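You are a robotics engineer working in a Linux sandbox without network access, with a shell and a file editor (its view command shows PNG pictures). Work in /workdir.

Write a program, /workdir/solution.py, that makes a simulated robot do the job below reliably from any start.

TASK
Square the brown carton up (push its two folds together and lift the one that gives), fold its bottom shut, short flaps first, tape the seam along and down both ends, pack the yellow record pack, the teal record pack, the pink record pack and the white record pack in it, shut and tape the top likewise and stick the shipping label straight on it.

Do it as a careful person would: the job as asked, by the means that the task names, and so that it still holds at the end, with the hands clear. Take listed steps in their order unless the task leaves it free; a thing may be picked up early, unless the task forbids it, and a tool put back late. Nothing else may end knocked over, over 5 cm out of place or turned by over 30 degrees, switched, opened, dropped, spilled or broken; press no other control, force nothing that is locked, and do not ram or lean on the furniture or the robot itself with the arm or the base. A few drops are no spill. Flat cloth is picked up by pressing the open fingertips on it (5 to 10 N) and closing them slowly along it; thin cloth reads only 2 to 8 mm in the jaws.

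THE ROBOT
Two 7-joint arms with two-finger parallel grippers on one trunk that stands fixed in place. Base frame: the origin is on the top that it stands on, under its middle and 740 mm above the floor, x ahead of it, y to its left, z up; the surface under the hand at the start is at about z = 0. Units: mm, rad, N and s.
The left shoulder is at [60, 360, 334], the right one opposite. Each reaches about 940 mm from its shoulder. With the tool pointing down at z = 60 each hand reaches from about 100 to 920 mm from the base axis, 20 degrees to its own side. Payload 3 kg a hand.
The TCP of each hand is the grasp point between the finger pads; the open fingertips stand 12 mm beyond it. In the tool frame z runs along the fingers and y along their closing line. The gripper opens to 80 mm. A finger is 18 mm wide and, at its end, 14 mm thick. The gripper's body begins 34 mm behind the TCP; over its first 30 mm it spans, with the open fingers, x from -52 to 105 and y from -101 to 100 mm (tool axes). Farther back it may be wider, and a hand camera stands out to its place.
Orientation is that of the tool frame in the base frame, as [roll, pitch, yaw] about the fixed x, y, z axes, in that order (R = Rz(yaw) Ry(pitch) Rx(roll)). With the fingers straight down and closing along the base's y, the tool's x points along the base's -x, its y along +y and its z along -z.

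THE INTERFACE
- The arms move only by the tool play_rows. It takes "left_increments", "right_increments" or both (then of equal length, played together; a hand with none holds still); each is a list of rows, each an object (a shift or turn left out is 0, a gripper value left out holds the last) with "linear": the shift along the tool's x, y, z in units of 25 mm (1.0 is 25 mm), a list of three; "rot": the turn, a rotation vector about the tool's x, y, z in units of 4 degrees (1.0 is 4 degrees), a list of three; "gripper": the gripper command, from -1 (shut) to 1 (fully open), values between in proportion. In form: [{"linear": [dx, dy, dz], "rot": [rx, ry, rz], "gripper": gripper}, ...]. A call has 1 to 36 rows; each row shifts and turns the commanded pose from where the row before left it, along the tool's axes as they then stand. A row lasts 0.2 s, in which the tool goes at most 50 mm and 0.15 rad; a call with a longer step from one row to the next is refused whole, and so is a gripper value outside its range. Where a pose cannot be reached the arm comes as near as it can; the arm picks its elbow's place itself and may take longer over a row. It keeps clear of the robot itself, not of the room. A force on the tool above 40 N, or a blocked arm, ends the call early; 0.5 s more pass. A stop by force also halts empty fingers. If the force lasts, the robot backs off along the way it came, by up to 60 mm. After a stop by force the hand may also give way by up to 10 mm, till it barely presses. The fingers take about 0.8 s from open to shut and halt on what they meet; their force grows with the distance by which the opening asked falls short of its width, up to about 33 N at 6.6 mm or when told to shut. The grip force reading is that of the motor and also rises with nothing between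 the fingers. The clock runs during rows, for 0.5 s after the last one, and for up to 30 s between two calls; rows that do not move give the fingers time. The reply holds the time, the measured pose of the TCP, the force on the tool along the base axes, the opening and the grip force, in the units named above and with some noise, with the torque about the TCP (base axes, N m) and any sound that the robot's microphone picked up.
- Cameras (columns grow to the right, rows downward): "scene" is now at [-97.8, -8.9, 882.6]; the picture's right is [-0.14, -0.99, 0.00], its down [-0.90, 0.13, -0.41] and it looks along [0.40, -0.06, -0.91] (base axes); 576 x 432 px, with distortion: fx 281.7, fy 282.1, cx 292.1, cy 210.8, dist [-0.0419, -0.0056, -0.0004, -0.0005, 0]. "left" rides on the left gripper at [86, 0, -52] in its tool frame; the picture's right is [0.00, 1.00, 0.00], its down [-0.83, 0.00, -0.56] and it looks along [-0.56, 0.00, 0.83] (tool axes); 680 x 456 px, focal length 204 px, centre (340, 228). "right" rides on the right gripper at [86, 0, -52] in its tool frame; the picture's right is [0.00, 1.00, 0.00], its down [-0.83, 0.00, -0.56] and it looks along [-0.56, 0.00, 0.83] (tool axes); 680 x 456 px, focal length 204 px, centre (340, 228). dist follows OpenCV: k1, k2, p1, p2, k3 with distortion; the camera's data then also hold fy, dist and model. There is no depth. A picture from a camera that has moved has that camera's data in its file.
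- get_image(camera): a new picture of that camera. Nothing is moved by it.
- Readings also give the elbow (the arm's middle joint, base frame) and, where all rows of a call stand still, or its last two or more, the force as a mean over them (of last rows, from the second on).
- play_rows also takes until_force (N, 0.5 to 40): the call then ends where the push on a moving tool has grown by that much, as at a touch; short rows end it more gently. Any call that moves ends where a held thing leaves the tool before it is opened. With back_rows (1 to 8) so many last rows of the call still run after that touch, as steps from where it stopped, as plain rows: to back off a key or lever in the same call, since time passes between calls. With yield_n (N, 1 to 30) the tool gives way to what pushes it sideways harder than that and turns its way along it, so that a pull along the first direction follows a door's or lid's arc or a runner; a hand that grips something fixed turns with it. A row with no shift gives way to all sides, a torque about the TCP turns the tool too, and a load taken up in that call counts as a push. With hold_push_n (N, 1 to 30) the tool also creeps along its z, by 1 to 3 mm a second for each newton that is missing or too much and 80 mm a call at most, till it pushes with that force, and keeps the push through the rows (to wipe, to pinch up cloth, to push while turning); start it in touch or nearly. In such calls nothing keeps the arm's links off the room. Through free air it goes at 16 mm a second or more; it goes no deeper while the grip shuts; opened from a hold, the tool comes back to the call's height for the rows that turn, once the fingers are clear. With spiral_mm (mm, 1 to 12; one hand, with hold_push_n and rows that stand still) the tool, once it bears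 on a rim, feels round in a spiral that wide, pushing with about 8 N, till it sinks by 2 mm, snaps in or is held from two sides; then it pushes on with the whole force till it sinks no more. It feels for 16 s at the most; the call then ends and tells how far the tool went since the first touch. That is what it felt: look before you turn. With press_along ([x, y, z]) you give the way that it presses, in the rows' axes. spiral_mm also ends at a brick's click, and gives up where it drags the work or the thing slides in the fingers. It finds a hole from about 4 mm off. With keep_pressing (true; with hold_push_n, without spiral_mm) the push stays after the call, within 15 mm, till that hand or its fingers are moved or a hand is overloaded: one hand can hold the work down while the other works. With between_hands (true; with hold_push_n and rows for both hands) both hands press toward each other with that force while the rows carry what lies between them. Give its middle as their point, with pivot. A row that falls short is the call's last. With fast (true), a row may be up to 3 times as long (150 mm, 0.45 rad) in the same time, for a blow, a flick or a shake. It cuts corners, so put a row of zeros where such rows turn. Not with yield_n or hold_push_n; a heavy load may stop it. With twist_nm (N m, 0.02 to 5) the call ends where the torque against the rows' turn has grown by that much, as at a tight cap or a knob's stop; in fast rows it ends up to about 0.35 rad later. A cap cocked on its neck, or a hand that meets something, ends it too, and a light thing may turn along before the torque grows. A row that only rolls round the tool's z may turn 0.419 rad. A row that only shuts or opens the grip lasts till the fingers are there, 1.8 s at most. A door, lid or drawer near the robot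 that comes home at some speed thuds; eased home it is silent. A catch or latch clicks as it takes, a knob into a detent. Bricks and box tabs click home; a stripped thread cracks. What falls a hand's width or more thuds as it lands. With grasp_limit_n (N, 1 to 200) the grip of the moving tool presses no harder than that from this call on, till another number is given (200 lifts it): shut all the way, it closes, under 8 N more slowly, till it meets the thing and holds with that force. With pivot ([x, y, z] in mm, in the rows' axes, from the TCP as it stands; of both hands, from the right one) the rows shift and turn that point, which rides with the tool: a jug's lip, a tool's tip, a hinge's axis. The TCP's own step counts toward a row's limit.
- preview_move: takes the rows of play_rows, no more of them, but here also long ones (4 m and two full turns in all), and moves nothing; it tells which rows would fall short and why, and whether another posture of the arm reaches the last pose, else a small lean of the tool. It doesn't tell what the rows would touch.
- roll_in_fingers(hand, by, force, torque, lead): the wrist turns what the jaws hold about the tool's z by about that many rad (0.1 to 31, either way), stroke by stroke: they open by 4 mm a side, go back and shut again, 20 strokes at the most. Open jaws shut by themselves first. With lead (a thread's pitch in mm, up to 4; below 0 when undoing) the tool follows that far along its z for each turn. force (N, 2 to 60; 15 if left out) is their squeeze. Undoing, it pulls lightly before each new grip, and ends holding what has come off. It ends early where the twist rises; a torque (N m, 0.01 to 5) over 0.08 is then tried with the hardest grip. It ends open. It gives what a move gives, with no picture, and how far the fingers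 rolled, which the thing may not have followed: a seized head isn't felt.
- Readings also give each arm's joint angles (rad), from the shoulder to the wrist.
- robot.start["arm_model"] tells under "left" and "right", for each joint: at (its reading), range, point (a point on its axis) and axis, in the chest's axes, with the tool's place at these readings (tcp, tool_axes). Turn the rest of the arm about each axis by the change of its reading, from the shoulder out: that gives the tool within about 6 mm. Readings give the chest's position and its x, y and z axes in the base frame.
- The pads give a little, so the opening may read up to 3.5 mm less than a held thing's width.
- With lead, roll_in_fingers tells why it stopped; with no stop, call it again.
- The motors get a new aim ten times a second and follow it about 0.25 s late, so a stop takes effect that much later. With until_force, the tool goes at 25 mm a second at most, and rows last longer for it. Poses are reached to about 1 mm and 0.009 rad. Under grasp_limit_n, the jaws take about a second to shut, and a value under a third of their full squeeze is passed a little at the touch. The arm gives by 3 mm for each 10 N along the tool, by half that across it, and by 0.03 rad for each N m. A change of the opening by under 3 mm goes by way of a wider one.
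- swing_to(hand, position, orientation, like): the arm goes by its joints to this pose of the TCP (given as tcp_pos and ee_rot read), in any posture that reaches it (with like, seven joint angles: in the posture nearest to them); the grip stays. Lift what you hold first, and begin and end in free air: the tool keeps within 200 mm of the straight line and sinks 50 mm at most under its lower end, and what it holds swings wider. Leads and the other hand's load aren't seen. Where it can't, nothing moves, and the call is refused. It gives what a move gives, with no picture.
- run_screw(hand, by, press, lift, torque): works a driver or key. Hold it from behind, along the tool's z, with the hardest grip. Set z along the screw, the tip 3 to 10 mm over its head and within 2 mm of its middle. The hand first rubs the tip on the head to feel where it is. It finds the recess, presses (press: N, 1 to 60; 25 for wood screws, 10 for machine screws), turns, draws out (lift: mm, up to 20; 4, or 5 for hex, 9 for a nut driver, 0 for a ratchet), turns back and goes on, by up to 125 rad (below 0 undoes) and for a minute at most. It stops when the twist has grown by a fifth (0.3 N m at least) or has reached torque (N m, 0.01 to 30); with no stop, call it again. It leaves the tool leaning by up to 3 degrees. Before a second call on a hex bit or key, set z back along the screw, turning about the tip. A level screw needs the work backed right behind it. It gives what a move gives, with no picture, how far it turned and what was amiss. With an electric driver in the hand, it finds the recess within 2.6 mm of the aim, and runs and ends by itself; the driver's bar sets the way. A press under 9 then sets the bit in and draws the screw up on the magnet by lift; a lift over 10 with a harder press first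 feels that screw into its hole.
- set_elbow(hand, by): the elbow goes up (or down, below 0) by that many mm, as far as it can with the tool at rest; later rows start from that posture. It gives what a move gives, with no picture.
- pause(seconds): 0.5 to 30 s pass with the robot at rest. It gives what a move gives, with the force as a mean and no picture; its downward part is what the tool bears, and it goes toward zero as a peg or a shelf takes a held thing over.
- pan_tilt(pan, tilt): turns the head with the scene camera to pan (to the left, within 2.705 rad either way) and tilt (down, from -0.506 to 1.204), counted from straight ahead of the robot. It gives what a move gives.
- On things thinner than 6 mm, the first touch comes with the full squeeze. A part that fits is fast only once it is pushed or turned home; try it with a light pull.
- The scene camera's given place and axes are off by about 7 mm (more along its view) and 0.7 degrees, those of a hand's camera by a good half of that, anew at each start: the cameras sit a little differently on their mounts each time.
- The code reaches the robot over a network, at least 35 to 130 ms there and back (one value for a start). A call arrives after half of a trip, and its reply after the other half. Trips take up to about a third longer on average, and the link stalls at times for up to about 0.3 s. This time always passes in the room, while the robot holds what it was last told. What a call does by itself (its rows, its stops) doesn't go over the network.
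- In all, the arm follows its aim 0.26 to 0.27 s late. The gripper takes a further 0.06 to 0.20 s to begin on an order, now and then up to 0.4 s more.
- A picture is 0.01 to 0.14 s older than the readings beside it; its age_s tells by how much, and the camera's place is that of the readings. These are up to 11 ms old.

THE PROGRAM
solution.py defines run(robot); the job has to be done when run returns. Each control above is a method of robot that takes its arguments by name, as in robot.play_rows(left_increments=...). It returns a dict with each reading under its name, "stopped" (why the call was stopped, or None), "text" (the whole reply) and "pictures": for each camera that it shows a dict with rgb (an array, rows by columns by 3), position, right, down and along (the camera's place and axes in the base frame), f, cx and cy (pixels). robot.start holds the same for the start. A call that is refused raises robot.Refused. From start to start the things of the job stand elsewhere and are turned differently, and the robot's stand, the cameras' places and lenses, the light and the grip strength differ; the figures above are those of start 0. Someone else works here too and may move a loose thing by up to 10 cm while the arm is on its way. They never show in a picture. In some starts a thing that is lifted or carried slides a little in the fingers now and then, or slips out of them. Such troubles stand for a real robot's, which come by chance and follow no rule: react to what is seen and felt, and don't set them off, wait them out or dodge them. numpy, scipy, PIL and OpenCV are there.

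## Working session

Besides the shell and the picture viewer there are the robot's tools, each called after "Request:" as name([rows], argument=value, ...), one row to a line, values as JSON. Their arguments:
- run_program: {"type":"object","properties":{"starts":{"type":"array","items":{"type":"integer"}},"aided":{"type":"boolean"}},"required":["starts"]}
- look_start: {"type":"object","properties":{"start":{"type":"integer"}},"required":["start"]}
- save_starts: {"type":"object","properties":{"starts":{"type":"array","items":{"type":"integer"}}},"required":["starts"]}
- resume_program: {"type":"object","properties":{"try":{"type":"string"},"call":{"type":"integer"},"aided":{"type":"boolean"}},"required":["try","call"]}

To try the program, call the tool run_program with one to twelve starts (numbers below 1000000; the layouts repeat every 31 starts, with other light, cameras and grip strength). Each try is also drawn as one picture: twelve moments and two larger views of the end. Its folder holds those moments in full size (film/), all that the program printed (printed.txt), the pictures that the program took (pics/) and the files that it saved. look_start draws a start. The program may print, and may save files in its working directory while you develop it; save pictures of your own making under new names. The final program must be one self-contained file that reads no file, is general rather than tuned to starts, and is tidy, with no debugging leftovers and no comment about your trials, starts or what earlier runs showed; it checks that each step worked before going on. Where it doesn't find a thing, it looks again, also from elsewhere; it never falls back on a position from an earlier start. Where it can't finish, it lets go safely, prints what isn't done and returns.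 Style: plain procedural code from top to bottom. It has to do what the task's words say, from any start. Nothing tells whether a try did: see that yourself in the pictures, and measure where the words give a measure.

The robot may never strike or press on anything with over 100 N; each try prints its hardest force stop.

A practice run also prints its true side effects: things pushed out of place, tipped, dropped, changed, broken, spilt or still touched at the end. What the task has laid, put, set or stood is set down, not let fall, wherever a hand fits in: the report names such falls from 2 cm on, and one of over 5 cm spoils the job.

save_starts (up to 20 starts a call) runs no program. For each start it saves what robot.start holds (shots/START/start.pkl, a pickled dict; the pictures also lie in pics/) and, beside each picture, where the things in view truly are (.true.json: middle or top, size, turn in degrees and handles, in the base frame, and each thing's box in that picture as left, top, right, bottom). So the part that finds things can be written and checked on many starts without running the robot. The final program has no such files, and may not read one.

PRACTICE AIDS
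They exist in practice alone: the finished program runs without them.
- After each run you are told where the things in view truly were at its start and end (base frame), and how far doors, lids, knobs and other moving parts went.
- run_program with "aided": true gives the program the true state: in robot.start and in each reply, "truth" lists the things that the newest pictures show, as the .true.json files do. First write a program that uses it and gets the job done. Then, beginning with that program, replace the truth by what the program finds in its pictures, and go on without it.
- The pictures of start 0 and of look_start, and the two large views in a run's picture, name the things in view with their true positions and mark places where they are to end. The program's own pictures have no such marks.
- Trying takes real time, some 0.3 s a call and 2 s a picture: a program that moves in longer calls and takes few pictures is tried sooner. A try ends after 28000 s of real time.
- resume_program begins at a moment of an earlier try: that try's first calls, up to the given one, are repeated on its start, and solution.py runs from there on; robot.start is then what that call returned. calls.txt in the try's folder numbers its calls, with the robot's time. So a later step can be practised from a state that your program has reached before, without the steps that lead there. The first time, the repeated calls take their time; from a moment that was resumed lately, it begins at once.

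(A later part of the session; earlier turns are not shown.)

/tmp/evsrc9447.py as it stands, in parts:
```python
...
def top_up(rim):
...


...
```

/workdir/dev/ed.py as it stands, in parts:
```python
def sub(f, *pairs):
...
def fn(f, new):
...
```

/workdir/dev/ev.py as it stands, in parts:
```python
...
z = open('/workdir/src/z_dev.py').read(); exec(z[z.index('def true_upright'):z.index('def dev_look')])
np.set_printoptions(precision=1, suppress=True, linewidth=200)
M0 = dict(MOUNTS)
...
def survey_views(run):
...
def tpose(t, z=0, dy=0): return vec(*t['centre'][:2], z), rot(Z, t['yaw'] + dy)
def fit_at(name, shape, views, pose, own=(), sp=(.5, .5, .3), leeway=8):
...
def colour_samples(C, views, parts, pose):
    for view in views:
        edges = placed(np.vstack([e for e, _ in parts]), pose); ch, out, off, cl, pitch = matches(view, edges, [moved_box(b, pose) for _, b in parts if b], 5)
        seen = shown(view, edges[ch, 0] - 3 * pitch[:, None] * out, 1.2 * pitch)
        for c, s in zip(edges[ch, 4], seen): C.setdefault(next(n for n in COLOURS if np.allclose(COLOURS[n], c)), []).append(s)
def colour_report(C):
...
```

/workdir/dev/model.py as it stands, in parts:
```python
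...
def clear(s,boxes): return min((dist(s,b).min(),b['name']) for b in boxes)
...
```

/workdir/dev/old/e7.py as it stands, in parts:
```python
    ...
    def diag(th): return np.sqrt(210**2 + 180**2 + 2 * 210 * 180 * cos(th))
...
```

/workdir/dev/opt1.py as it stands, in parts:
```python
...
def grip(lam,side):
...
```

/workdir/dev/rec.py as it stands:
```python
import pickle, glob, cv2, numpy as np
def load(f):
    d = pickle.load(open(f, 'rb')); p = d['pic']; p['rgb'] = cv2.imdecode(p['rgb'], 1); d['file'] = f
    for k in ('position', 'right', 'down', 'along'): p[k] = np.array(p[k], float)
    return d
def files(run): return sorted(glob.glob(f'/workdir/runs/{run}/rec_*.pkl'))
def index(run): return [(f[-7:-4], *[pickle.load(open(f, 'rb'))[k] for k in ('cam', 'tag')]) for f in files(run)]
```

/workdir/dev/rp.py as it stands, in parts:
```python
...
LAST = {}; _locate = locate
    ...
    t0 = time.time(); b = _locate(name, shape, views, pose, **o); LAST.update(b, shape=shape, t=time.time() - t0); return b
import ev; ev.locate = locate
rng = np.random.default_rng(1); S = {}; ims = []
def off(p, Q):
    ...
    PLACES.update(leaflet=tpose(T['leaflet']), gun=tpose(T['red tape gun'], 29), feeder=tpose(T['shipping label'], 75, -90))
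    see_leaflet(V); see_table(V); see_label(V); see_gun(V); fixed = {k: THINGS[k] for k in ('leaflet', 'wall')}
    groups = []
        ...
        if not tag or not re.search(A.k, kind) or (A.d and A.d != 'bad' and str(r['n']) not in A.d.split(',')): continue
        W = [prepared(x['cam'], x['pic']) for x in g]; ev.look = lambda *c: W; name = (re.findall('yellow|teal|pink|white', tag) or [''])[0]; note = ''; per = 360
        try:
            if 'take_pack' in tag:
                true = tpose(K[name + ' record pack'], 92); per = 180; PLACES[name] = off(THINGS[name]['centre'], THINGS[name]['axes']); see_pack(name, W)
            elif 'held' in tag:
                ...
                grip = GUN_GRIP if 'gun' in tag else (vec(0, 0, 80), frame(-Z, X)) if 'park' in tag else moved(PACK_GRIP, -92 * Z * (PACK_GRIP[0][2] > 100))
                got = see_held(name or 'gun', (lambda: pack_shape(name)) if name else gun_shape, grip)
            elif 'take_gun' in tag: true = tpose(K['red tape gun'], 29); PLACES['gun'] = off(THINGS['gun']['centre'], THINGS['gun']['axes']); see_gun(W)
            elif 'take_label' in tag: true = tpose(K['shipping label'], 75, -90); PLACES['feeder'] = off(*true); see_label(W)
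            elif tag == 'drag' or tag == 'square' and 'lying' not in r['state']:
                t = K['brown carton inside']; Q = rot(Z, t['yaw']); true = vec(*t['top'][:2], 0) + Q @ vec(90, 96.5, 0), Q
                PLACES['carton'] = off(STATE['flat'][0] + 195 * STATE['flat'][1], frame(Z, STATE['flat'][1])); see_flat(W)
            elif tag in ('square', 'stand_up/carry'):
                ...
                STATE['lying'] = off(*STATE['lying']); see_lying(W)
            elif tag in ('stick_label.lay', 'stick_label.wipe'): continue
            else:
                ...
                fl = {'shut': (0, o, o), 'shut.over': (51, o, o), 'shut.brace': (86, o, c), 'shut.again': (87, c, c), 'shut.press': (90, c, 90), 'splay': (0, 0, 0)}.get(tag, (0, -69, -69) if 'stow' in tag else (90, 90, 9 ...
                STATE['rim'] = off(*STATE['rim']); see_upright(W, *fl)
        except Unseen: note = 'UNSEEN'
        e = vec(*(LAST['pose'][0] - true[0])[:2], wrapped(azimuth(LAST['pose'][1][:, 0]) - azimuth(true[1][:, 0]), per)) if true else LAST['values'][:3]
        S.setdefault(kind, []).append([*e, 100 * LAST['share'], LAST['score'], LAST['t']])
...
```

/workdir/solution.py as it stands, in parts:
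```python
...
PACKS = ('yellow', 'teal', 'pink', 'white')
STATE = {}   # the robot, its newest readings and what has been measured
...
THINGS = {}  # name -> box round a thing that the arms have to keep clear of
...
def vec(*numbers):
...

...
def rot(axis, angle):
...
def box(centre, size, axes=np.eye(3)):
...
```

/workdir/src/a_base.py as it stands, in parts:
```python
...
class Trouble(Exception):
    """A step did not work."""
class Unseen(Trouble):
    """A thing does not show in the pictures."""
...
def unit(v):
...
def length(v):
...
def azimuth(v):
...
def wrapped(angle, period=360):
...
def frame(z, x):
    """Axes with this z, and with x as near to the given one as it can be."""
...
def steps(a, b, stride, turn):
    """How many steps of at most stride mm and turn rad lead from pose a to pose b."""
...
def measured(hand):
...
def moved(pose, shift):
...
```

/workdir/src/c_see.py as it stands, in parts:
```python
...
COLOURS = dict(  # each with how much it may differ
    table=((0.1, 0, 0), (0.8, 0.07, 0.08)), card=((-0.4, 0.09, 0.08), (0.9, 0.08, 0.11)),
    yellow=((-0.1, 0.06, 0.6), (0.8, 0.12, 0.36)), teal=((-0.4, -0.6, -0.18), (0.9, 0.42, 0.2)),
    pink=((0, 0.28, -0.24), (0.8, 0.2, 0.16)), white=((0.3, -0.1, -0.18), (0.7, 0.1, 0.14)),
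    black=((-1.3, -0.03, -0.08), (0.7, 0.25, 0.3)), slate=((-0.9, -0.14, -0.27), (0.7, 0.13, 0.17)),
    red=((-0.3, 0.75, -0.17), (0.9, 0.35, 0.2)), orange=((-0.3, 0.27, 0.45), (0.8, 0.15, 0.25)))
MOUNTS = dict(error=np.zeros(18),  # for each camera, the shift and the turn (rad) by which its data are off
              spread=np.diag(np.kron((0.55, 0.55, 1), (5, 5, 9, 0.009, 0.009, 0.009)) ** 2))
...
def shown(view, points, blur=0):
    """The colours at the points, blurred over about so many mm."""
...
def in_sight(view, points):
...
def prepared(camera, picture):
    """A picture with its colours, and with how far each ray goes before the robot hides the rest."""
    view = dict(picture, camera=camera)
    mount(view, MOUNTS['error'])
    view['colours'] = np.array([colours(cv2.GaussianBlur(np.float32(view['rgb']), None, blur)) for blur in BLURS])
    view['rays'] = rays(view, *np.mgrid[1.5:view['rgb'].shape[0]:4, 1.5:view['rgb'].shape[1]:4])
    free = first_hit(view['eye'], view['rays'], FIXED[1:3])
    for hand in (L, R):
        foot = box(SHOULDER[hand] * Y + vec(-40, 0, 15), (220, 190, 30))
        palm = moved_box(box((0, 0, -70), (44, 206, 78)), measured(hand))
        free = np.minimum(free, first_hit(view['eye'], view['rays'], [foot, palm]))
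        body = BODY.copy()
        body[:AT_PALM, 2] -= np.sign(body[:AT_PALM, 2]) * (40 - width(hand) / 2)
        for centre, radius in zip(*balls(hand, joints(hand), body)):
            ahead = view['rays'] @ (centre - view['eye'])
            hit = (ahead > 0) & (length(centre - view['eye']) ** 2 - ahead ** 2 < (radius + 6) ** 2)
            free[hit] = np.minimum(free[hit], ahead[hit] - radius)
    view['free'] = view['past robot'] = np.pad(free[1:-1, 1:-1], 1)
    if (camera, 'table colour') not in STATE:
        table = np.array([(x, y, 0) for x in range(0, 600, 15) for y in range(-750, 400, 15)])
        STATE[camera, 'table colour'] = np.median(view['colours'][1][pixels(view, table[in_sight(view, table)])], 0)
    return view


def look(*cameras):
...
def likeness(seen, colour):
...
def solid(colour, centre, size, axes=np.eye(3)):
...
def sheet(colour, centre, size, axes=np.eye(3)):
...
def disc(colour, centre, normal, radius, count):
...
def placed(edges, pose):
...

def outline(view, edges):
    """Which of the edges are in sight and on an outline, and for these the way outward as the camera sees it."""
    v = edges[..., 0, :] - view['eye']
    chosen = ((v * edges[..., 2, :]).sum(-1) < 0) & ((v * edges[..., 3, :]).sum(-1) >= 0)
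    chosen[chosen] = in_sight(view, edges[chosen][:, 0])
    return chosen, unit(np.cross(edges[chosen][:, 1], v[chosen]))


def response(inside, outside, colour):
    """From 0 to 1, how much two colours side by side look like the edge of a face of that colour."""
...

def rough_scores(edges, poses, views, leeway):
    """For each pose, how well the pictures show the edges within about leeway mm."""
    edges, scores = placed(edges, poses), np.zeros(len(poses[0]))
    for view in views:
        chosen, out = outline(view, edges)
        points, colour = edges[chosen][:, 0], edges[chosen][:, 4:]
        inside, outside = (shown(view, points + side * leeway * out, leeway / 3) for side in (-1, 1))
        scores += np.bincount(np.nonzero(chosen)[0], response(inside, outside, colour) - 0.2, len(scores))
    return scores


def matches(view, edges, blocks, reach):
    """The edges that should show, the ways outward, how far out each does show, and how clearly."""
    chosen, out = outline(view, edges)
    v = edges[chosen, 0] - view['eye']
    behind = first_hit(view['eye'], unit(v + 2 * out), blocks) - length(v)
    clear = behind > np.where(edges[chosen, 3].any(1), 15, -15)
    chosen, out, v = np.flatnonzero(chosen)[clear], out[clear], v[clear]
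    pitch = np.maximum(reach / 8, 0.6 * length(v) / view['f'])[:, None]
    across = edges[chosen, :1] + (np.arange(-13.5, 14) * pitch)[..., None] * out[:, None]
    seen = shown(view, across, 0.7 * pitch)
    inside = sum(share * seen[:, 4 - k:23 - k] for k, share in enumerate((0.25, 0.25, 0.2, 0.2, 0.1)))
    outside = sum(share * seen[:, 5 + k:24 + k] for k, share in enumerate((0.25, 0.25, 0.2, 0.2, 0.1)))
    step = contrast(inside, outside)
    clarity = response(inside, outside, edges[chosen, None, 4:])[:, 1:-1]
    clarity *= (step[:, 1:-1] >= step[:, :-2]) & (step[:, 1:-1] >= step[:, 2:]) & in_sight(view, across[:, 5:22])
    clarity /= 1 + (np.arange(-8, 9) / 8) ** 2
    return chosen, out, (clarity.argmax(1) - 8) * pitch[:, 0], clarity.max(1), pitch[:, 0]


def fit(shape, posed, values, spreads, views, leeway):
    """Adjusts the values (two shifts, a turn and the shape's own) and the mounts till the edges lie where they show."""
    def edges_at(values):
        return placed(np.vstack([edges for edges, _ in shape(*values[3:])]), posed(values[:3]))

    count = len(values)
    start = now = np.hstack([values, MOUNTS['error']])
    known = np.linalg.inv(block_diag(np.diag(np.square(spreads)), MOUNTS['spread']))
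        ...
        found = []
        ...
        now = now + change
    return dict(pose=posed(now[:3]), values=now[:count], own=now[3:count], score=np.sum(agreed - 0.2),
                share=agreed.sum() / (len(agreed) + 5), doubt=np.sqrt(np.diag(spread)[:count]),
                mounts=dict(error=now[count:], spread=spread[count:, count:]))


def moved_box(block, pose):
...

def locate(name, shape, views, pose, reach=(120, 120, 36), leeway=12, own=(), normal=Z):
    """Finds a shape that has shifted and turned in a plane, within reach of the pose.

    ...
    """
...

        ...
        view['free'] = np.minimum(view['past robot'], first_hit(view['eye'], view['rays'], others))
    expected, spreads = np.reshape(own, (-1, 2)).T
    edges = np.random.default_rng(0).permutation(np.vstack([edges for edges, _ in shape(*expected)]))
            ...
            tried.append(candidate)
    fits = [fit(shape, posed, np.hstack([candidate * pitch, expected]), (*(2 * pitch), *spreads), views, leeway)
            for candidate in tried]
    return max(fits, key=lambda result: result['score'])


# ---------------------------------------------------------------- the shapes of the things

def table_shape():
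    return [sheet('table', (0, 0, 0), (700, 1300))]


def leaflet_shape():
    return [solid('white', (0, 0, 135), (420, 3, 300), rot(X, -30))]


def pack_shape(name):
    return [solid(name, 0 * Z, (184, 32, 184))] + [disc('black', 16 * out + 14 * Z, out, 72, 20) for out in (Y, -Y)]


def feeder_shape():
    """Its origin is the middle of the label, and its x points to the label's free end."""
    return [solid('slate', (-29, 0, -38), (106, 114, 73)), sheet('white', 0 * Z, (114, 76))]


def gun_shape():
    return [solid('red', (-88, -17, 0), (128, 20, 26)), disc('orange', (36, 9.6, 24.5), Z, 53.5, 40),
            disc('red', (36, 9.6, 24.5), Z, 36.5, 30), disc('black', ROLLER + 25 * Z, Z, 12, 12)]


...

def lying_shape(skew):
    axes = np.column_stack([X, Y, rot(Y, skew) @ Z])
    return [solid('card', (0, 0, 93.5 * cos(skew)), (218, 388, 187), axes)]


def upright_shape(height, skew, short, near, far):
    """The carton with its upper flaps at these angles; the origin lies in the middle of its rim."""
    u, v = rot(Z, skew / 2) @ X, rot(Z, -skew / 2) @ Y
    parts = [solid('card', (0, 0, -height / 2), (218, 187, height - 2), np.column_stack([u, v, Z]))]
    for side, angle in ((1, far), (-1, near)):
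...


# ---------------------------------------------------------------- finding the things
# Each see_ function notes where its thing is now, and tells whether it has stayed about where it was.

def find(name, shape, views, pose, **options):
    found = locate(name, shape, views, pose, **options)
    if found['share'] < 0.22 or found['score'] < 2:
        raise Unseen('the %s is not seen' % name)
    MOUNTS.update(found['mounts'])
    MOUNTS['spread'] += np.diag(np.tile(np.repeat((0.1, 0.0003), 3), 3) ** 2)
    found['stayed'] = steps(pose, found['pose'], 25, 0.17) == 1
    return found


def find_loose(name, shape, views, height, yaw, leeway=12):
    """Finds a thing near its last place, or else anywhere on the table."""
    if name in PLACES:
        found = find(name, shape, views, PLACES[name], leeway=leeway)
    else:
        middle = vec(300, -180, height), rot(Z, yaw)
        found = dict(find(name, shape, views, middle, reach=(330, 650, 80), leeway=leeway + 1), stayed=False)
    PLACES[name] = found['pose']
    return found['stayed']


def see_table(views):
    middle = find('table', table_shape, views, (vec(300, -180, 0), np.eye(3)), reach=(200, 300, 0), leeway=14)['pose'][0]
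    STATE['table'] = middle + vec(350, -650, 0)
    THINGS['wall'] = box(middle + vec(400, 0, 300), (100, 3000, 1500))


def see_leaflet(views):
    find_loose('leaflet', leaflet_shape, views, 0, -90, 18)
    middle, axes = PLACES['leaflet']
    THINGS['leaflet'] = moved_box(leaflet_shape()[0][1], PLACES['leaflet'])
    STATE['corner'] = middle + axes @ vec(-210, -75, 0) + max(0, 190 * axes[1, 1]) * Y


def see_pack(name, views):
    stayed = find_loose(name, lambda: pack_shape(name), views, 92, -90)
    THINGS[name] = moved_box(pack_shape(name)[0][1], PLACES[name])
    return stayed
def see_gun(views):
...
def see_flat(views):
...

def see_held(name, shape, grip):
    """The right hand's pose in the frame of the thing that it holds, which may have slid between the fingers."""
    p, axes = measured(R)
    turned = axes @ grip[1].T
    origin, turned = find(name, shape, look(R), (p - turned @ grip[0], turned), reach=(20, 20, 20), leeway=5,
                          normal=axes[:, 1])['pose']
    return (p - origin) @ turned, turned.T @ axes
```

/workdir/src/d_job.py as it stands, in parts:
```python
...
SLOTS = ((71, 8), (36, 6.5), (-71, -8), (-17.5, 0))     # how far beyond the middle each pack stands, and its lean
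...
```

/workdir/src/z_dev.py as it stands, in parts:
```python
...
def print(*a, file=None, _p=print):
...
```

```bash
cd /workdir/dev; python3 - <<'E'
from ed import *
sub('/workdir/dev/rp.py',"rng = np.random","import ev; ev.locate = locate\nrng = np.random","; look = lambda","; ev.look = lambda")
E
time OMP_NUM_THREADS=1 python3 rp.py 064_start8
```

```text
start8 17 park/see_held_pack:r white [-3.2 11.9  6.5] sh 0.57 sc 23 [] 
start8 31 park/see_held_pack:r pink [-8.5 -4.4  5.5] sh 0.58 sc 23 [] 
start8 45 park/see_held_pack:r teal [  2.5 -14.3   5.4] sh 0.62 sc 27 [] 
start8 51 park/take_pack:r yellow [-7.6 18.8  0.1] sh 0.43 sc 18 [] 
start8 59 park/see_held_pack:r yellow [-10.4  -3.2   5.4] sh 0.56 sc 22 [] 
start8 159 shut.press:lrs  [1.1 5.1 1.4] sh 0.43 sc 49 [-1.4 90.  49.5 90.7] 0.4000000000000057
start8 182 tape/see_held_gun:r  [ 3.9 -1.7 -3.2] sh 0.35 sc 14 [] 
start8 243 stow/take_pack:r^ yellow [ 0.9 43.1 -0.4] sh 0.45 sc 16 [] 
start8 251 stow/see_held_pack:r^ yellow [ 1.7 20.8 14.3] sh 0.48 sc 19 [] 
start8 285 stow/see_held_pack:r^ pink [ -2.  -22.3  14.9] sh 0.49 sc 20 [] 
start8 303 stow/see_held_pack:r^ white [22.6 13.2 14.1] sh 0.41 sc 15 [] 
start8 341 shut.press:lrs^  [1.2 4.3 1.6] sh 0.45 sc 48 [-1.4 90.  29.6 90.8] 0.09999999999999432
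start8 365 tape/see_held_gun:r^  [ 5.2  0.2 -3.6] sh 0.30 sc 9 [] 
park/take_pack:r                     n8   mean [-0.6  1.7  0. ] sd [2.7 6.5 0.2] share 43..77 score>18 0.9s
park/see_held_pack:r                 n4   mean [-4.9 -2.5  5.7] sd [5.  9.4 0.5] share 56..62 score>22 0.7s
drag:s                               n3   mean [-0.2 -0.6  0.2] sd [0.2 1.1 0.3] share 36..48 score>11 0.6s
drag:ls                              n2   mean [ 0.2 -0.7  0.3] sd [0.  0.1 0.4] share 40..43 score>17 0.9s
square:lrs                           n1   mean [ 0.7 -0.9 -0.3] sd [0. 0. 0.] share 40..40 score>37 1.4s
square:lrslying                      n1   mean [ 3.4 -0.   0.2] sd [0. 0. 0.] share 43..43 score>32 1.0s
stand_up/carry:lrslying              n1   mean [1.6 2.4 0.4] sd [0. 0. 0.] share 45..45 score>42 1.2s
shut:lrs                             n1   mean [ 0.4 -0.7 -0.3] sd [0. 0. 0.] share 51..51 score>109 2.3s
shut.over:lrs                        n1   mean [0.7 0.4 0.1] sd [0. 0. 0.] share 43..43 score>97 2.3s
shut.brace:lrs                       n1   mean [0.9 2.3 0.5] sd [0. 0. 0.] share 42..42 score>56 2.2s
shut.again:lrs                       n1   mean [1.7 1.6 0.8] sd [0. 0. 0.] share 46..46 score>66 2.2s
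shut.press:lrs                       n1   mean [1.1 5.1 1.4] sd [0. 0. 0.] share 43..43 score>49 2.3s
tape:lrs                             n1   mean [-0.8  3.7 -1.4] sd [0. 0. 0.] share 37..37 score>35 2.1s
tape/take_gun:r                      n1   mean [1.8 1.5 0.6] sd [0. 0. 0.] share 58..58 score>44 1.3s
tape/see_held_gun:r                  n1   mean [ 3.9 -1.7 -3.2] sd [0. 0. 0.] share 35..35 score>14 1.0s
tape/put_gun_back/see_held_gun:r     n1   mean [ 2.4  2.6 -1.9] sd [0. 0. 0.] share 43..43 score>20 1.0s
tape:s                               n1   mean [ 0.9 -0.5  0.7] sd [0. 0. 0.] share 47..47 score>31 1.2s
turn_over/carry:lrs                  n1   mean [0.8 1.7 0.4] sd [0. 0. 0.] share 40..40 score>52 2.2s
splay:lrs^                           n1   mean [-0.4  1.  -0.1] sd [0. 0. 0.] share 36..36 score>54 2.2s
stow/take_pack:r^                    n8   mean [ 0.3  5.7 -0. ] sd [ 0.5 14.2  0.2] share 45..80 score>16 0.6s
stow:s^                              n4   mean [-2.8  1.   0.3] sd [1.1 0.2 0.1] share 34..39 score>22 0.8s
stow/see_held_pack:r^                n4   mean [ 6.4  3.  10.8] sd [ 9.6 16.3  6.3] share 41..49 score>8 0.4s
stow:r^                              n4   mean [1.  1.  0.2] sd [0.9 0.9 0.2] share 34..39 score>13 0.8s
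shut:lrs^                            n1   mean [-0.3  0.6 -0. ] sd [0. 0. 0.] share 38..38 score>67 1.7s
shut.over:lrs^                       n1   mean [-0.1  0.7  0.3] sd [0. 0. 0.] share 39..39 score>85 1.3s
shut.brace:lrs^                      n1   mean [-0.6  2.1  0.4] sd [0. 0. 0.] share 42..42 score>55 1.1s
shut.again:lrs^                      n1   mean [0.4 1.4 0.8] sd [0. 0. 0.] share 44..44 score>56 1.2s
shut.press:lrs^                      n1   mean [1.2 4.3 1.6] sd [0. 0. 0.] share 45..45 score>48 1.1s
tape:lrs^                            n1   mean [2.7 1.5 0.6] sd [0. 0. 0.] share 38..38 score>34 1.1s
tape/take_gun:r^                     n1   mean [1.4 0.8 0.4] sd [0. 0. 0.] share 50..50 score>35 0.7s
tape/see_held_gun:r^                 n1   mean [ 5.2  0.2 -3.6] sd [0. 0. 0.] share 30..30 score>9 0.6s
tape/put_gun_back/see_held_gun:r^    n1   mean [ 0.8  3.2 -1. ] sd [0. 0. 0.] share 36..36 score>14 0.6s
tape:s^                              n1   mean [ 2.4  1.5 -0.1] sd [0. 0. 0.] share 43..43 score>32 0.7s
stick_label/take_label:s^            n1   mean [ 1.8  2.  -0.7] sd [0. 0. 0.] share 73..73 score>37 0.3s
stick_label/take_label:l^            n2   mean [ 0.2 -0.4  0.4] sd [0.1 0.8 0.1] share 37..43 score>21 0.3s
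stick_label:lrs^                     n1   mean [ 0.4 -0.5 -0.1] sd [0. 0. 0.] share 48..48 score>77 1.1s
real	1m26.574s
user	0m58.775s
sys	0m0.944s
```

```bash
cd /workdir/dev; OMP_NUM_THREADS=1 python3 rp.py -d 17,51,159,182,243,251,365 064_start8 | head -7
```

```text
start8 17 park/see_held_pack:r white [-3.2 11.9  6.5] sh 0.59 sc 24 [] 
start8 51 park/take_pack:r yellow [ 0.6 -0.4 -0. ] sh 0.58 sc 17 [] 
start8 159 shut.press:lrs  [1.4 5.3 1.2] sh 0.44 sc 51 [-1.8 90.  49.8 90.5] 0.4000000000000057
start8 182 tape/see_held_gun:r  [ 3.5 -2.  -3. ] sh 0.37 sc 15 [] 
start8 243 stow/take_pack:r^ yellow [ 0.4 42.6 -0.1] sh 0.50 sc 19 [] 
start8 251 stow/see_held_pack:r^ yellow [-0.1 20.2 14.4] sh 0.46 sc 18 [] 
start8 365 tape/see_held_gun:r^  [ 3.9 -0.  -3. ] sh 0.31 sc 10 [] 
```

View /tmp/m.png

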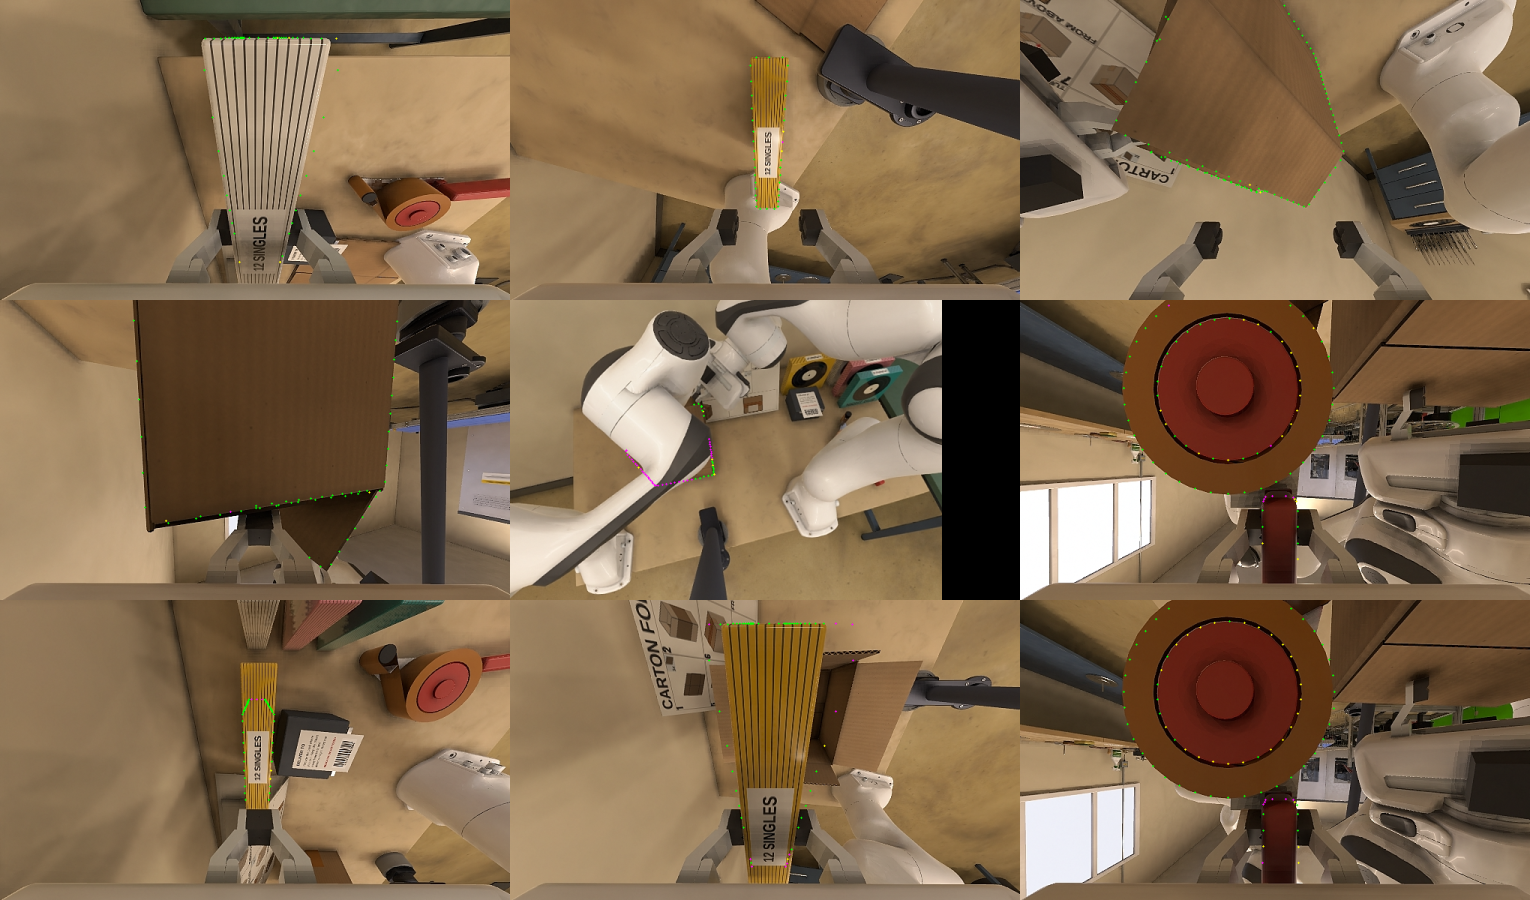

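```bash
cd /workdir/dev; python3 - <<'E'
from ed import *
fn('c_see','''
def outline(view, edges):
    """Which of the edges are in sight and on an outline, and for these the way outward as the camera sees it."""
    v = unit(edges[..., 0, :] - view['eye'])
    along, front, back = np.einsum('...kj,...j->k...', edges[..., 1:4, :], v)
    chosen = (np.abs(along) < 0.94) & (front < -0.08) & (back >= -0.08)
    chosen[chosen] = in_sight(view, edges[..., 0, :][chosen])
    return chosen, unit(np.cross(edges[..., 1, :][chosen], v[chosen]))
''')
fn('c_see','''
def rough_scores(edges, poses, views, leeway):
    """For each pose, how well the pictures show the edges within about leeway mm."""
    total, count = 0, len(edges) / 8
    edges = placed(edges, poses)
    for view in views:
        chosen, out = outline(view, edges)
        points, colour = edges[..., 0, :][chosen], edges[..., 4:, :][chosen]
        inside, outside = (shown(view, points + side * leeway * out, leeway / 3) for side in (-1, 1))
        total += np.bincount(np.nonzero(chosen)[0], response(inside, outside, colour), len(edges)).astype(float)
        count += chosen.sum(1)
    return total / count
''')
sub('c_see',"(radius + 6) ** 2","(1.2 * radius + 3) ** 2","np.maximum(reach / 8, 0.6","np.maximum(max(reach / 8, 0.5), 0.6",
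"score=np.sum(agreed - 0.2),\n                share=agreed.sum() / (len(agreed) + 5),","score=len(agreed),\n                share=agreed.sum() / (len(agreed) + 15),",
"result['score'])","result['share'])"," < 0.22 or found['score'] < 2"," < 0.2",
"(218, 187, height - 2)","(215, 184, height - 2)","(218, 388, 187)","(215, 388, 184)",
"""    return [solid(name, 0 * Z, (184, 32, 184))] + [disc('black', 16 * out + 14 * Z, out, 72, 20) for out in (Y, -Y)]""",
"""    records = [disc('black', 16 * out + 14 * Z, out, 72, 20) for out in (Y, -Y)]
    return [solid(name, 0 * Z, (184, 32, 184)), sheet('white', 92 * Z, (80, 26))] + records""",
"own=(), normal=Z):","own=(), normal=Z, spreads=None):",
"expected, spreads = np","expected, doubts = np","(*(2 * pitch), *spreads)","(*(spreads or 2 * pitch), *doubts)")
fn('c_see','''
def see_held(name, shape, grip):
    """The right hand's pose in the frame of the thing that it holds, which may have slid between the fingers."""
    def from_fingers():
        return [(placed(edges, back), block and moved_box(block, back)) for edges, block in shape()]

    (p, axes), back = measured(R), (-grip[0], np.eye(3))
    origin, turned = find(name, from_fingers, look(R), (p, axes @ grip[1].T), reach=(12, 12, 18), leeway=5,
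                          normal=axes[:, 1], spreads=(3, 3, 6))['pose']
    return grip[0] + (p - origin) @ turned, turned.T @ axes
''')
sub('/workdir/dev/rp.py',"if true else LAST['values'][:3]","if true else vec(*(got[0] - grip[0])[::2], np.degrees(Rotation.from_matrix(got[1] @ grip[1].T).as_rotvec()[1]))")
sub('/workdir/dev/ev.py',"np.allclose(COLOURS[n], c)","np.allclose(COLOURS[n][0], c)")
E
cat > /tmp/t.py <<'E'
import sys; sys.path.insert(0,'/workdir/dev')
from ev import *
C={}; O={}
for run in ['064_start%d'%k for k in (4,8,10,15,17)]:
    V,T=survey_views(run)
    for f in rec.files(run):
        r=pickle.load(open(f,'rb')); tag=r['tag']
        if 'take_pack' not in tag and 'take_gun' not in tag: continue
        r=rec.load(f); STATE['readings']=r['r']; W=[prepared(r['cam'],r['pic'])]
        if 'pack' in tag:
            N=re.findall('yellow|teal|pink|white',tag)[0]; pose=tpose(r['known'][N+' record pack'],92)
            sh=lambda l,w,a,b:[solid(N,0*Z,(184,32,184),np.diag([l/184,w/32,1])),sheet('white',92*Z,(80,26),np.diag([a/80,b/26,1]))]; own=[(184,3),(32,2),(80,8),(25,4)]
        else:
            N='gun'; pose=tpose(r['known']['red tape gun'],29)
            sh=lambda hy,hw,r1,r2,cx,cy,rx,ry,rr:[solid('red',(-88,hy,0),(128,20,26),np.diag([1,hw/20,1])),disc('orange',(cx,cy,24.5),Z,r1,40),disc('red',(cx,cy,24.5),Z,r2,30),disc('black',(rx,ry,25),Z,rr,12)]; own=[(-17,2),(20,3),(53.5,2),(36.5,2),(36,2),(9.6,2),(141,3),(-51,3),(12,2)]
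        b=fit_at(N,sh,W,pose,own); O.setdefault(N,[]).append([*b['own'],100*b['share']]); colour_samples(C,W,sh(*b['own']),b['pose'])
for n,a in O.items(): print(n,np.median(a,0),np.std(a,0))
colour_report({k:np.array(v,float) for k,v in C.items()})
E
time OMP_NUM_THREADS=1 python3 /tmp/t.py
```

```text
white [183.5  32.   80.   31.7  55.9] [0.3 0.3 0.1 0.4 2.8]
pink [183.8  32.   68.   23.5  64.3] [0.6 0.3 1.1 0.1 4. ]
teal [183.3  31.4  69.2  24.3  58. ] [0.8 0.3 1.5 0.4 5.2]
yellow [183.7  31.7  68.6  24.4  55.4] [0.5 0.6 1.2 0.4 5.6]
gun [-17.1  20.7  53.7  36.   36.4  10.  141.5 -50.4  11.8  62.2] [0.3 0.2 0.2 0.1 0.5 0.3 0.7 0.6 0.2 2.2]
white 3160 [0.12, 0.36, 0.61] [-0.13, -0.1, -0.07] [-0.22, -0.19, -0.14]
pink 760 [-0.19, 0.0, 0.27] [0.18, 0.29, 0.33] [-0.29, -0.26, -0.22]
teal 760 [-0.53, -0.32, -0.1] [-0.77, -0.64, -0.47] [-0.23, -0.2, -0.17]
yellow 733 [-0.33, -0.11, 0.19] [0.05, 0.08, 0.11] [0.38, 0.63, 0.81]
red 539 [-0.79, -0.6, -0.22] [0.67, 0.77, 0.82] [-0.19, -0.11, -0.06]
orange 400 [-0.62, -0.47, -0.16] [0.25, 0.27, 0.29] [0.29, 0.45, 0.51]
black 105 [-1.2, -1.01, -0.66] [-0.14, -0.11, -0.08] [-0.31, -0.25, -0.21]
real	0m17.829s
user	0m17.015s
sys	0m0.532s
```

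```bash
cd /workdir/dev; python3 - <<'E'
from ed import *
sub('c_see',"(80, 26))]","(68, 24))]","(128, 20, 26)), disc('orange', (36, 9.6, 24.5), Z, 53.5","(128, 20.5, 26)), disc('orange', (36.3, 10, 24.5), Z, 53.7","(36, 9.6, 24.5), Z, 36.5","(36.3, 10, 24.5), Z, 36","ROLLER + 25 * Z","(141.5, -50.4, 25)")
E
export OMP_NUM_THREADS=1; R="064_start8 064_start10 064_start15 064_start17 064_start4"; (python3 rp.py -k 'shut|splay|drag|square' $R > /tmp/a.txt &  python3 rp.py -k '^(?!shut|splay|drag|square)' $R > /tmp/b.txt; wait); cat /tmp/a.txt /tmp/b.txt | cut -c1-150
```

```text
start4 82 drag:s  [ 0.1 -4.3  0.5] sh 0.37 sc 71 [] 
drag:s                               n11  mean [-0.2 -1.2  0.4] sd [1.1 1.9 0.4] share 24..41 score>53 0.3s
drag:ls                              n6   mean [ 1.5 -0.1  0.1] sd [1.4 0.5 0.4] share 34..38 score>68 0.4s
square:lrs                           n5   mean [ 0.7 -2.1  0.1] sd [1.1 1.2 0.3] share 31..39 score>158 0.5s
square:lrslying                      n5   mean [ 0.8  0.  -0.1] sd [1.8 1.1 0.3] share 40..48 score>122 0.5s
shut:lrs                             n5   mean [-0.9  0.2  0.1] sd [0.5 0.5 0.2] share 45..50 score>316 1.0s
shut.over:lrs                        n5   mean [-0.6  0.1 -0.1] sd [0.5 0.4 0.2] share 43..48 score>349 1.0s
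shut.brace:lrs                       n5   mean [-0.1  0.7  0.3] sd [0.5 0.3 0.2] share 40..46 score>238 1.0s
shut.again:lrs                       n5   mean [1.2 1.3 1.2] sd [0.6 0.3 0.2] share 38..43 score>227 1.0s
shut.press:lrs                       n5   mean [0.2 2.5 1.1] sd [0.4 0.9 0.5] share 34..38 score>187 0.9s
splay:lrs^                           n5   mean [-0.6  0.5  0.1] sd [0.4 0.5 0.1] share 35..38 score>325 1.0s
shut:lrs^                            n5   mean [-0.5  0.5  0.1] sd [0.3 0.6 0.1] share 34..41 score>363 1.0s
shut.over:lrs^                       n5   mean [-0.4  0.2  0.2] sd [0.2 0.4 0.1] share 37..41 score>396 1.1s
shut.brace:lrs^                      n5   mean [-0.5  1.   0.1] sd [0.6 0.3 0.1] share 44..48 score>249 0.9s
shut.again:lrs^                      n5   mean [0.3 1.2 1.1] sd [0.3 0.3 0.1] share 40..43 score>206 0.9s
shut.press:lrs^                      n5   mean [-0.   2.   0.8] sd [0.5 0.6 0.5] share 41..44 score>162 0.9s
start15 252 stow/see_held_pack:r^ teal [ 4.2  2.2 -0.7] sh 0.61 sc 54 [] 
start15 287 stow/see_held_pack:r^ white [ 4.7  1.2 -0.7] sh 0.31 sc 55 [] 
start15 369 tape/put_gun_back/see_held_gun:r^  [-2.9 -0.1  8.9] sh 0.38 sc 68 [] 
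start17 167 tape/see_held_gun:r  [0.3 4.8 2.8] sh 0.43 sc 76 [] 
start4 295 stow:r^ white [ 2.5  4.  -0.2] sh 0.38 sc 88 [ -0.2  -2.4 -68.9 -72.1] 0.4000000000000057
start4 368 tape/put_gun_back/see_held_gun:r^  [-0.7  5.2  1.7] sh 0.45 sc 71 [] 
park/take_pack:r                     n40  mean [-0.1  0.1 -0. ] sd [0.5 0.5 0.3] share 35..73 score>66 0.4s
park/see_held_pack:r                 n20  mean [ 0.6  0.5 -0.3] sd [1.  0.8 0.3] share 21..57 score>40 0.3s
stand_up/carry:lrslying              n5   mean [-1.7  0.2  0. ] sd [1.3 0.5 0.3] share 45..50 score>154 0.5s
tape:lrs                             n5   mean [-0.5 -0.5 -0. ] sd [0.5 0.6 0.9] share 37..42 score>156 0.9s
tape/take_gun:r                      n5   mean [0.2 0.2 0.1] sd [0.4 0.4 0.3] share 54..62 score>101 0.5s
tape/see_held_gun:r                  n5   mean [-0.7  0.9  0.8] sd [0.7 2.  1. ] share 33..54 score>67 0.4s
tape/put_gun_back/see_held_gun:r     n5   mean [-0.7 -0.   0.8] sd [0.8 0.3 0.3] share 43..54 score>66 0.4s
tape:s                               n5   mean [ 0.5 -0.5  0.4] sd [0.6 0.7 0.1] share 35..37 score>151 0.5s
turn_over/carry:lrs                  n5   mean [-0.2  0.4 -0.1] sd [0.3 0.4 0.1] share 39..41 score>302 0.9s
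stow/take_pack:r^                    n40  mean [-0.2  0.1 -0. ] sd [0.6 0.6 0.2] share 32..73 score>59 0.4s
stow:s^                              n20  mean [-1.4  1.   0.4] sd [0.8 0.8 0.3] share 26..35 score>143 0.5s
stow/see_held_pack:r^                n20  mean [ 1.4  0.6 -0.2] sd [1.1 0.7 0.8] share 30..62 score>46 0.3s
stow:r^                              n20  mean [0.6 1.9 0.2] sd [0.9 0.9 0.3] share 30..42 score>76 0.5s
tape:lrs^                            n5   mean [-1.2  0.5  0.7] sd [0.6 0.6 0.5] share 44..49 score>130 0.9s
tape/take_gun:r^                     n5   mean [-0.3  0.   0.3] sd [0.2 0.4 0.2] share 56..63 score>99 0.6s
tape/see_held_gun:r^                 n5   mean [-0.5 -0.  -0. ] sd [0.9 0.3 0.8] share 35..50 score>69 0.5s
tape/put_gun_back/see_held_gun:r^    n5   mean [-0.7  1.   2.6] sd [1.1 2.1 3.2] share 38..54 score>68 0.4s
tape:s^                              n5   mean [ 0.4  1.3 -0.1] sd [0.1 0.7 0.2] share 34..39 score>158 0.6s
stick_label/take_label:s^            n5   mean [-0.4  2.  -1.1] sd [0.8 0.5 1.1] share 44..59 score>28 0.2s
stick_label/take_label:l^            n10  mean [-0.6  0.7  0.4] sd [0.8 0.8 0.3] share 41..51 score>84 0.3s
stick_label:lrs^                     n4   mean [-0.1 -0.4 -0.3] sd [0.2 0.1 0.3] share 41..44 score>261 0.9s
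```

```bash
cd /workdir/dev; python3 - <<'E'
from ed import *
s=open('/workdir/src/c_see.py').read()
a=s.index('# ---------------------------------------------------------------- the shapes of the things')
up=s[s.index('def lying_shape'):s.index('# ---------------------------------------------------------------- finding the things')]
s=s[:a]+'''# ---------------------------------------------------------------- the shapes of the things

SHAPES = dict(
    leaflet=[solid('white', (0, 0, 135), (420, 3, 300), rot(X, -30))],
    feeder=[solid('slate', (-29, 0, -38), (106, 114, 73)), sheet('white', 0 * Z, (114, 76))],
    **{name: [solid(name, 0 * Z, (184, 32, 184)), sheet('white', 92 * Z, (68, 24))]
       + [disc('black', 16 * out + 14 * Z, out, 72, 20) for out in (Y, -Y)] for name in PACKS},
    carton=[solid('card', 6 * Z, (388, 388, 12))],
    gun=[solid('red', (-88, -17, 0), (128, 20.5, 26)), disc('orange', (36.3, 10, 24.5), Z, 53.7, 48),
         disc('red', (36.3, 10, 24.5), Z, 36.3, 20), disc('black', (141.5, -50.4, 25), Z, 12, 12)])
BOUNDS = dict({name: shape[0][1] for name, shape in SHAPES.items() if name != 'carton'},
              feeder=box((-26, 0, -38), (118, 120, 74)), gun=box(0 * Z, (306, 126, 30)))
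LIES = dict(  # the height of a thing's origin, its heading give or take so much, and the leeway in looking for it
    leaflet=(0, -90, 50, 18), feeder=(75, 180, 80, 12), carton=(0, -90, 40, 16), gun=(29, 0, 80, 12),
    **{name: (92, -90, 90, 12) for name in PACKS})


'''+up+'''# ---------------------------------------------------------------- finding the things

def find(name, shape, views, pose, **options):
    found = locate(name, shape, views, pose, **options)
    if found['share'] < 0.2:
        raise Unseen('the %s is not seen' % name)
    if found['share'] > 0.3:
        MOUNTS.update(found['mounts'])
        MOUNTS['spread'] += np.diag(np.tile(np.repeat((0.1, 0.0003), 3), 3) ** 2)
    found['stayed'] = steps(pose, found['pose'], 25, 0.17) == 1
    return found


def note(name, pose):
    PLACES[name] = pose
    if name in BOUNDS:
        THINGS[name] = moved_box(BOUNDS[name], pose)


def see(name, views, anywhere=False):
    """Finds a thing near its last place or anywhere on the table, and tells whether it has stayed in place."""
    height, heading, turn, leeway = LIES[name]
    if anywhere:
        pose, reach = (vec(300, -180, height), rot(Z, heading)), (330, 650, turn)
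    else:
        pose, reach = PLACES[name], (120, 120, 30)
    found = find(name, lambda: SHAPES[name], views, pose, reach=reach, leeway=leeway)
    note(name, found['pose'])
    return found['stayed']


def see_table(views):
    middle, _ = find('table', lambda: [sheet('table', 0 * Z, (700, 1300))], views, (vec(300, -180, 0), np.eye(3)),
                     reach=(200, 300, 0), leeway=14)['pose']
    STATE['table'] = middle + vec(350, -650, 0)  # its far right corner
    THINGS['wall'] = box(middle + vec(400, 0, 300), (100, 3000, 1500))


def see_lying(views):
    """Finds the squared carton on its side, and tells whether it has stayed in place."""
    centre, u = STATE['lying']
    found = find('carton', lying_shape, views, (centre - 94 * Z, frame(Z, u)), leeway=14, own=[(8, 6)])
    if abs(found['own'][0]) > 22:
        raise Trouble('the carton has not stayed square')
    STATE['lying'] = found['pose'][0] + 94 * Z, found['pose'][1][:, 0]
    return found['stayed']


def see_upright(views):
    """Finds the upright carton, and tells whether it has stayed in place."""
    (rim, u), flaps = STATE['rim'], STATE['flaps']
    skew = (0, 7) if flaps[0] < 80 and not top_up(rim) else (0, 1)
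    found = find('carton', lambda *own: upright_shape(rim[2], *own), views, (rim, frame(Z, u)),
                 own=[skew] + [(angle, 2 if angle > 80 else 7) for angle in flaps])
    STATE['rim'] = found['pose'][0], found['pose'][1][:, 0]
    return found['stayed']


def see_held(name, grip):
    """The right hand's pose in the frame of the thing that it holds, which may have slid between the fingers."""
    (p, axes), back = measured(R), (-grip[0], np.eye(3))
    shape = [(placed(edges, back), block and moved_box(block, back)) for edges, block in SHAPES[name]]
    origin, turned = find(name, lambda: shape, look(R), (p, axes @ grip[1].T), reach=(12, 12, 18), leeway=5,
                          normal=axes[:, 1], spreads=(3, 3, 6))['pose']
    return grip[0] + (p - origin) @ turned, turned.T @ axes


def see_label(views, middle, free):
    """The middle of the label, which lies about level near that place, and the angle by which it is turned."""
    seen, axes = find('label', lambda: SHAPES['feeder'][1:], views, (middle, frame(Z, free)), reach=(45, 45, 35),
                      leeway=9)['pose']
    return seen, wrapped(azimuth(axes[:, 0]) - azimuth(free))


def share_of(colour, views, points):
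    """The share of the points in sight that show this colour."""
    seen = np.vstack([shown(view, points[in_sight(view, points)], 2) for view in views])
    like, card = (likeness(seen, np.array(COLOURS[name])) for name in (colour, 'card'))
    return np.sum(like > np.maximum(card, 0.3)) / max(len(seen), 1)


'''
open('/workdir/src/c_see.py','w').write(s)
sub('c_see',"    return max(fits, key=lambda result: result['share'])","    return max(fits, key=lambda result: result['share'] * (1.08 if result is fits[0] else 1))")
sub('/workdir/dev/rp.py',"see_leaflet(V); see_table(V); see_label(V); see_gun(V);","see('leaflet', V); see_table(V); see('feeder', V); see('gun', V);","see_pack(name, W)","see(name, W)","(lambda: pack_shape(name)) if name else gun_shape, ","","see_gun(W)","see('gun', W)","see_label(W)","see('feeder', W)","see_flat(W)","see('carton', W)",
"see_upright(W, *fl)","""STATE['flaps'] = fl; see_upright(W); rim, u = STATE['rim']; far = np.cross(Z, u)
                if kind.startswith('tape:s'): print('   seam', [share_of('orange', W, np.array([rim + a * u + (b + o) * far + 2 * Z for a in range(-100, 101, 10) for b in (-8, 8)])).round(2) for o in (0, 55)])
                if kind.startswith('turn_over'): print('   ends', [share_of('orange', [w], np.array([rim + 109 * s * u + (b + o) * far - a * Z for a in range(5, 45, 5) for b in (-8, 8)])).round(2) for w, s in zip(W, (-1, 1)) for o in (0, -55)])
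                if kind.startswith('stow:r'): print('   in', name, [share_of(n, W, np.array([rim + a * u + (b + s) * far - 18 * Z for a in range(-80, 81, 10) for b in range(-30, 31, 5)])).round(2) for n, (s, _) in zip(PACKS, SLOTS)])""",
"elif tag in ('stick_label.lay', 'stick_label.wipe'): continue","elif tag in ('stick_label.lay', 'stick_label.wipe'): rim, u = STATE['rim']; true = tpose(K['shipping label'], 0, -90); per = 180; note = see_label(W, rim + 47 * np.cross(u, Z) + (8 if 'lay' in tag else 3) * Z, -u); print('   label', note)")
E
sed -i 's/^np.set_printoptions(precision=1,/np.set_printoptions(legacy="1.25", precision=1,/' ev.py
cat > sv.py <<'E'
from ev import *
import ev
LAST = {}; _locate = locate; _rough = rough_scores; BAN = []
def locate(name, shape, views, pose, **o): b = _locate(name, shape, views, pose, **o); LAST.update(b); return b
def rough(edges, poses, views, leeway): return _rough(edges, poses, views, leeway) * (length(poses[0] - BAN[0]) > 110 if BAN else 1)
ev.locate = locate; ev.rough_scores = rough
for run in sys.argv[1:]:
    V, T = survey_views(run); PLACES.clear(); t0 = time.time(); t = T['brown carton inside']; Q = rot(Z, t['yaw'])
    true = dict(leaflet=moved(tpose(T['leaflet']), -21.4 * X), gun=tpose(T['red tape gun'], 29), feeder=tpose(T['shipping label'], 75, -90), carton=(vec(*t['top'][:2], 0) + Q @ vec(90, 96.5, 0), Q), **{n: tpose(T[n + ' record pack'], 92) for n in PACKS}); out = []
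    for n in SHAPES:
        W = V[:3] if n == 'leaflet' else V[3:]
        BAN[:] = [true[n][0]]; h, y, tu, le = LIES[n]; false = locate(n, lambda: SHAPES[n], W, (vec(300, -180 + 900 * (n in ('carton', 'leaflet')) * 0, h), rot(Z, y)), reach=(330, 650, tu), leeway=le); BAN.clear()
        try: see(n, W, True)
        except Unseen: out.append('UNSEEN')
        e = length(LAST['pose'][0] - true[n][0]); out.append('%s e%.0f/%.0f s%.0f f%.0f' % (n[:2], e, abs(wrapped(azimuth(LAST['pose'][1][:, 0]) - azimuth(true[n][1][:, 0]), 180)), 100 * LAST['share'], 100 * false['share'] * (length(false['pose'][0] - true[n][0]) > 20)))
        if n == 'leaflet': see_table(V[:3]); out.append('%d,%d s%.0f' % (*STATE['table'][:2], 100 * LAST['share']))
    see_table(V); print(run[9:], ' | '.join(out), STATE['table'][:2].round(), '%.0fs' % ((time.time() - t0) / 2), flush=True)
E
export OMP_NUM_THREADS=1; R="064_start8 064_start10 064_start15 064_start17"; (python3 rp.py -m 100 -t 4.5 $R > /tmp/a.txt &  python3 sv.py 064_start{4,8,10,14,15,17,19,25} 063_start{6,21} 065_start{9,18} > /tmp/b.txt; wait); cat /tmp/b.txt;  grep -v " mean " /tmp/a.txt | cut -c1-120; grep "label\." /tmp/a.txt
```

```text
Still running in the background as job /tmp/bash_jobs.1000/b6ddcf62150c (pid 9651).
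```

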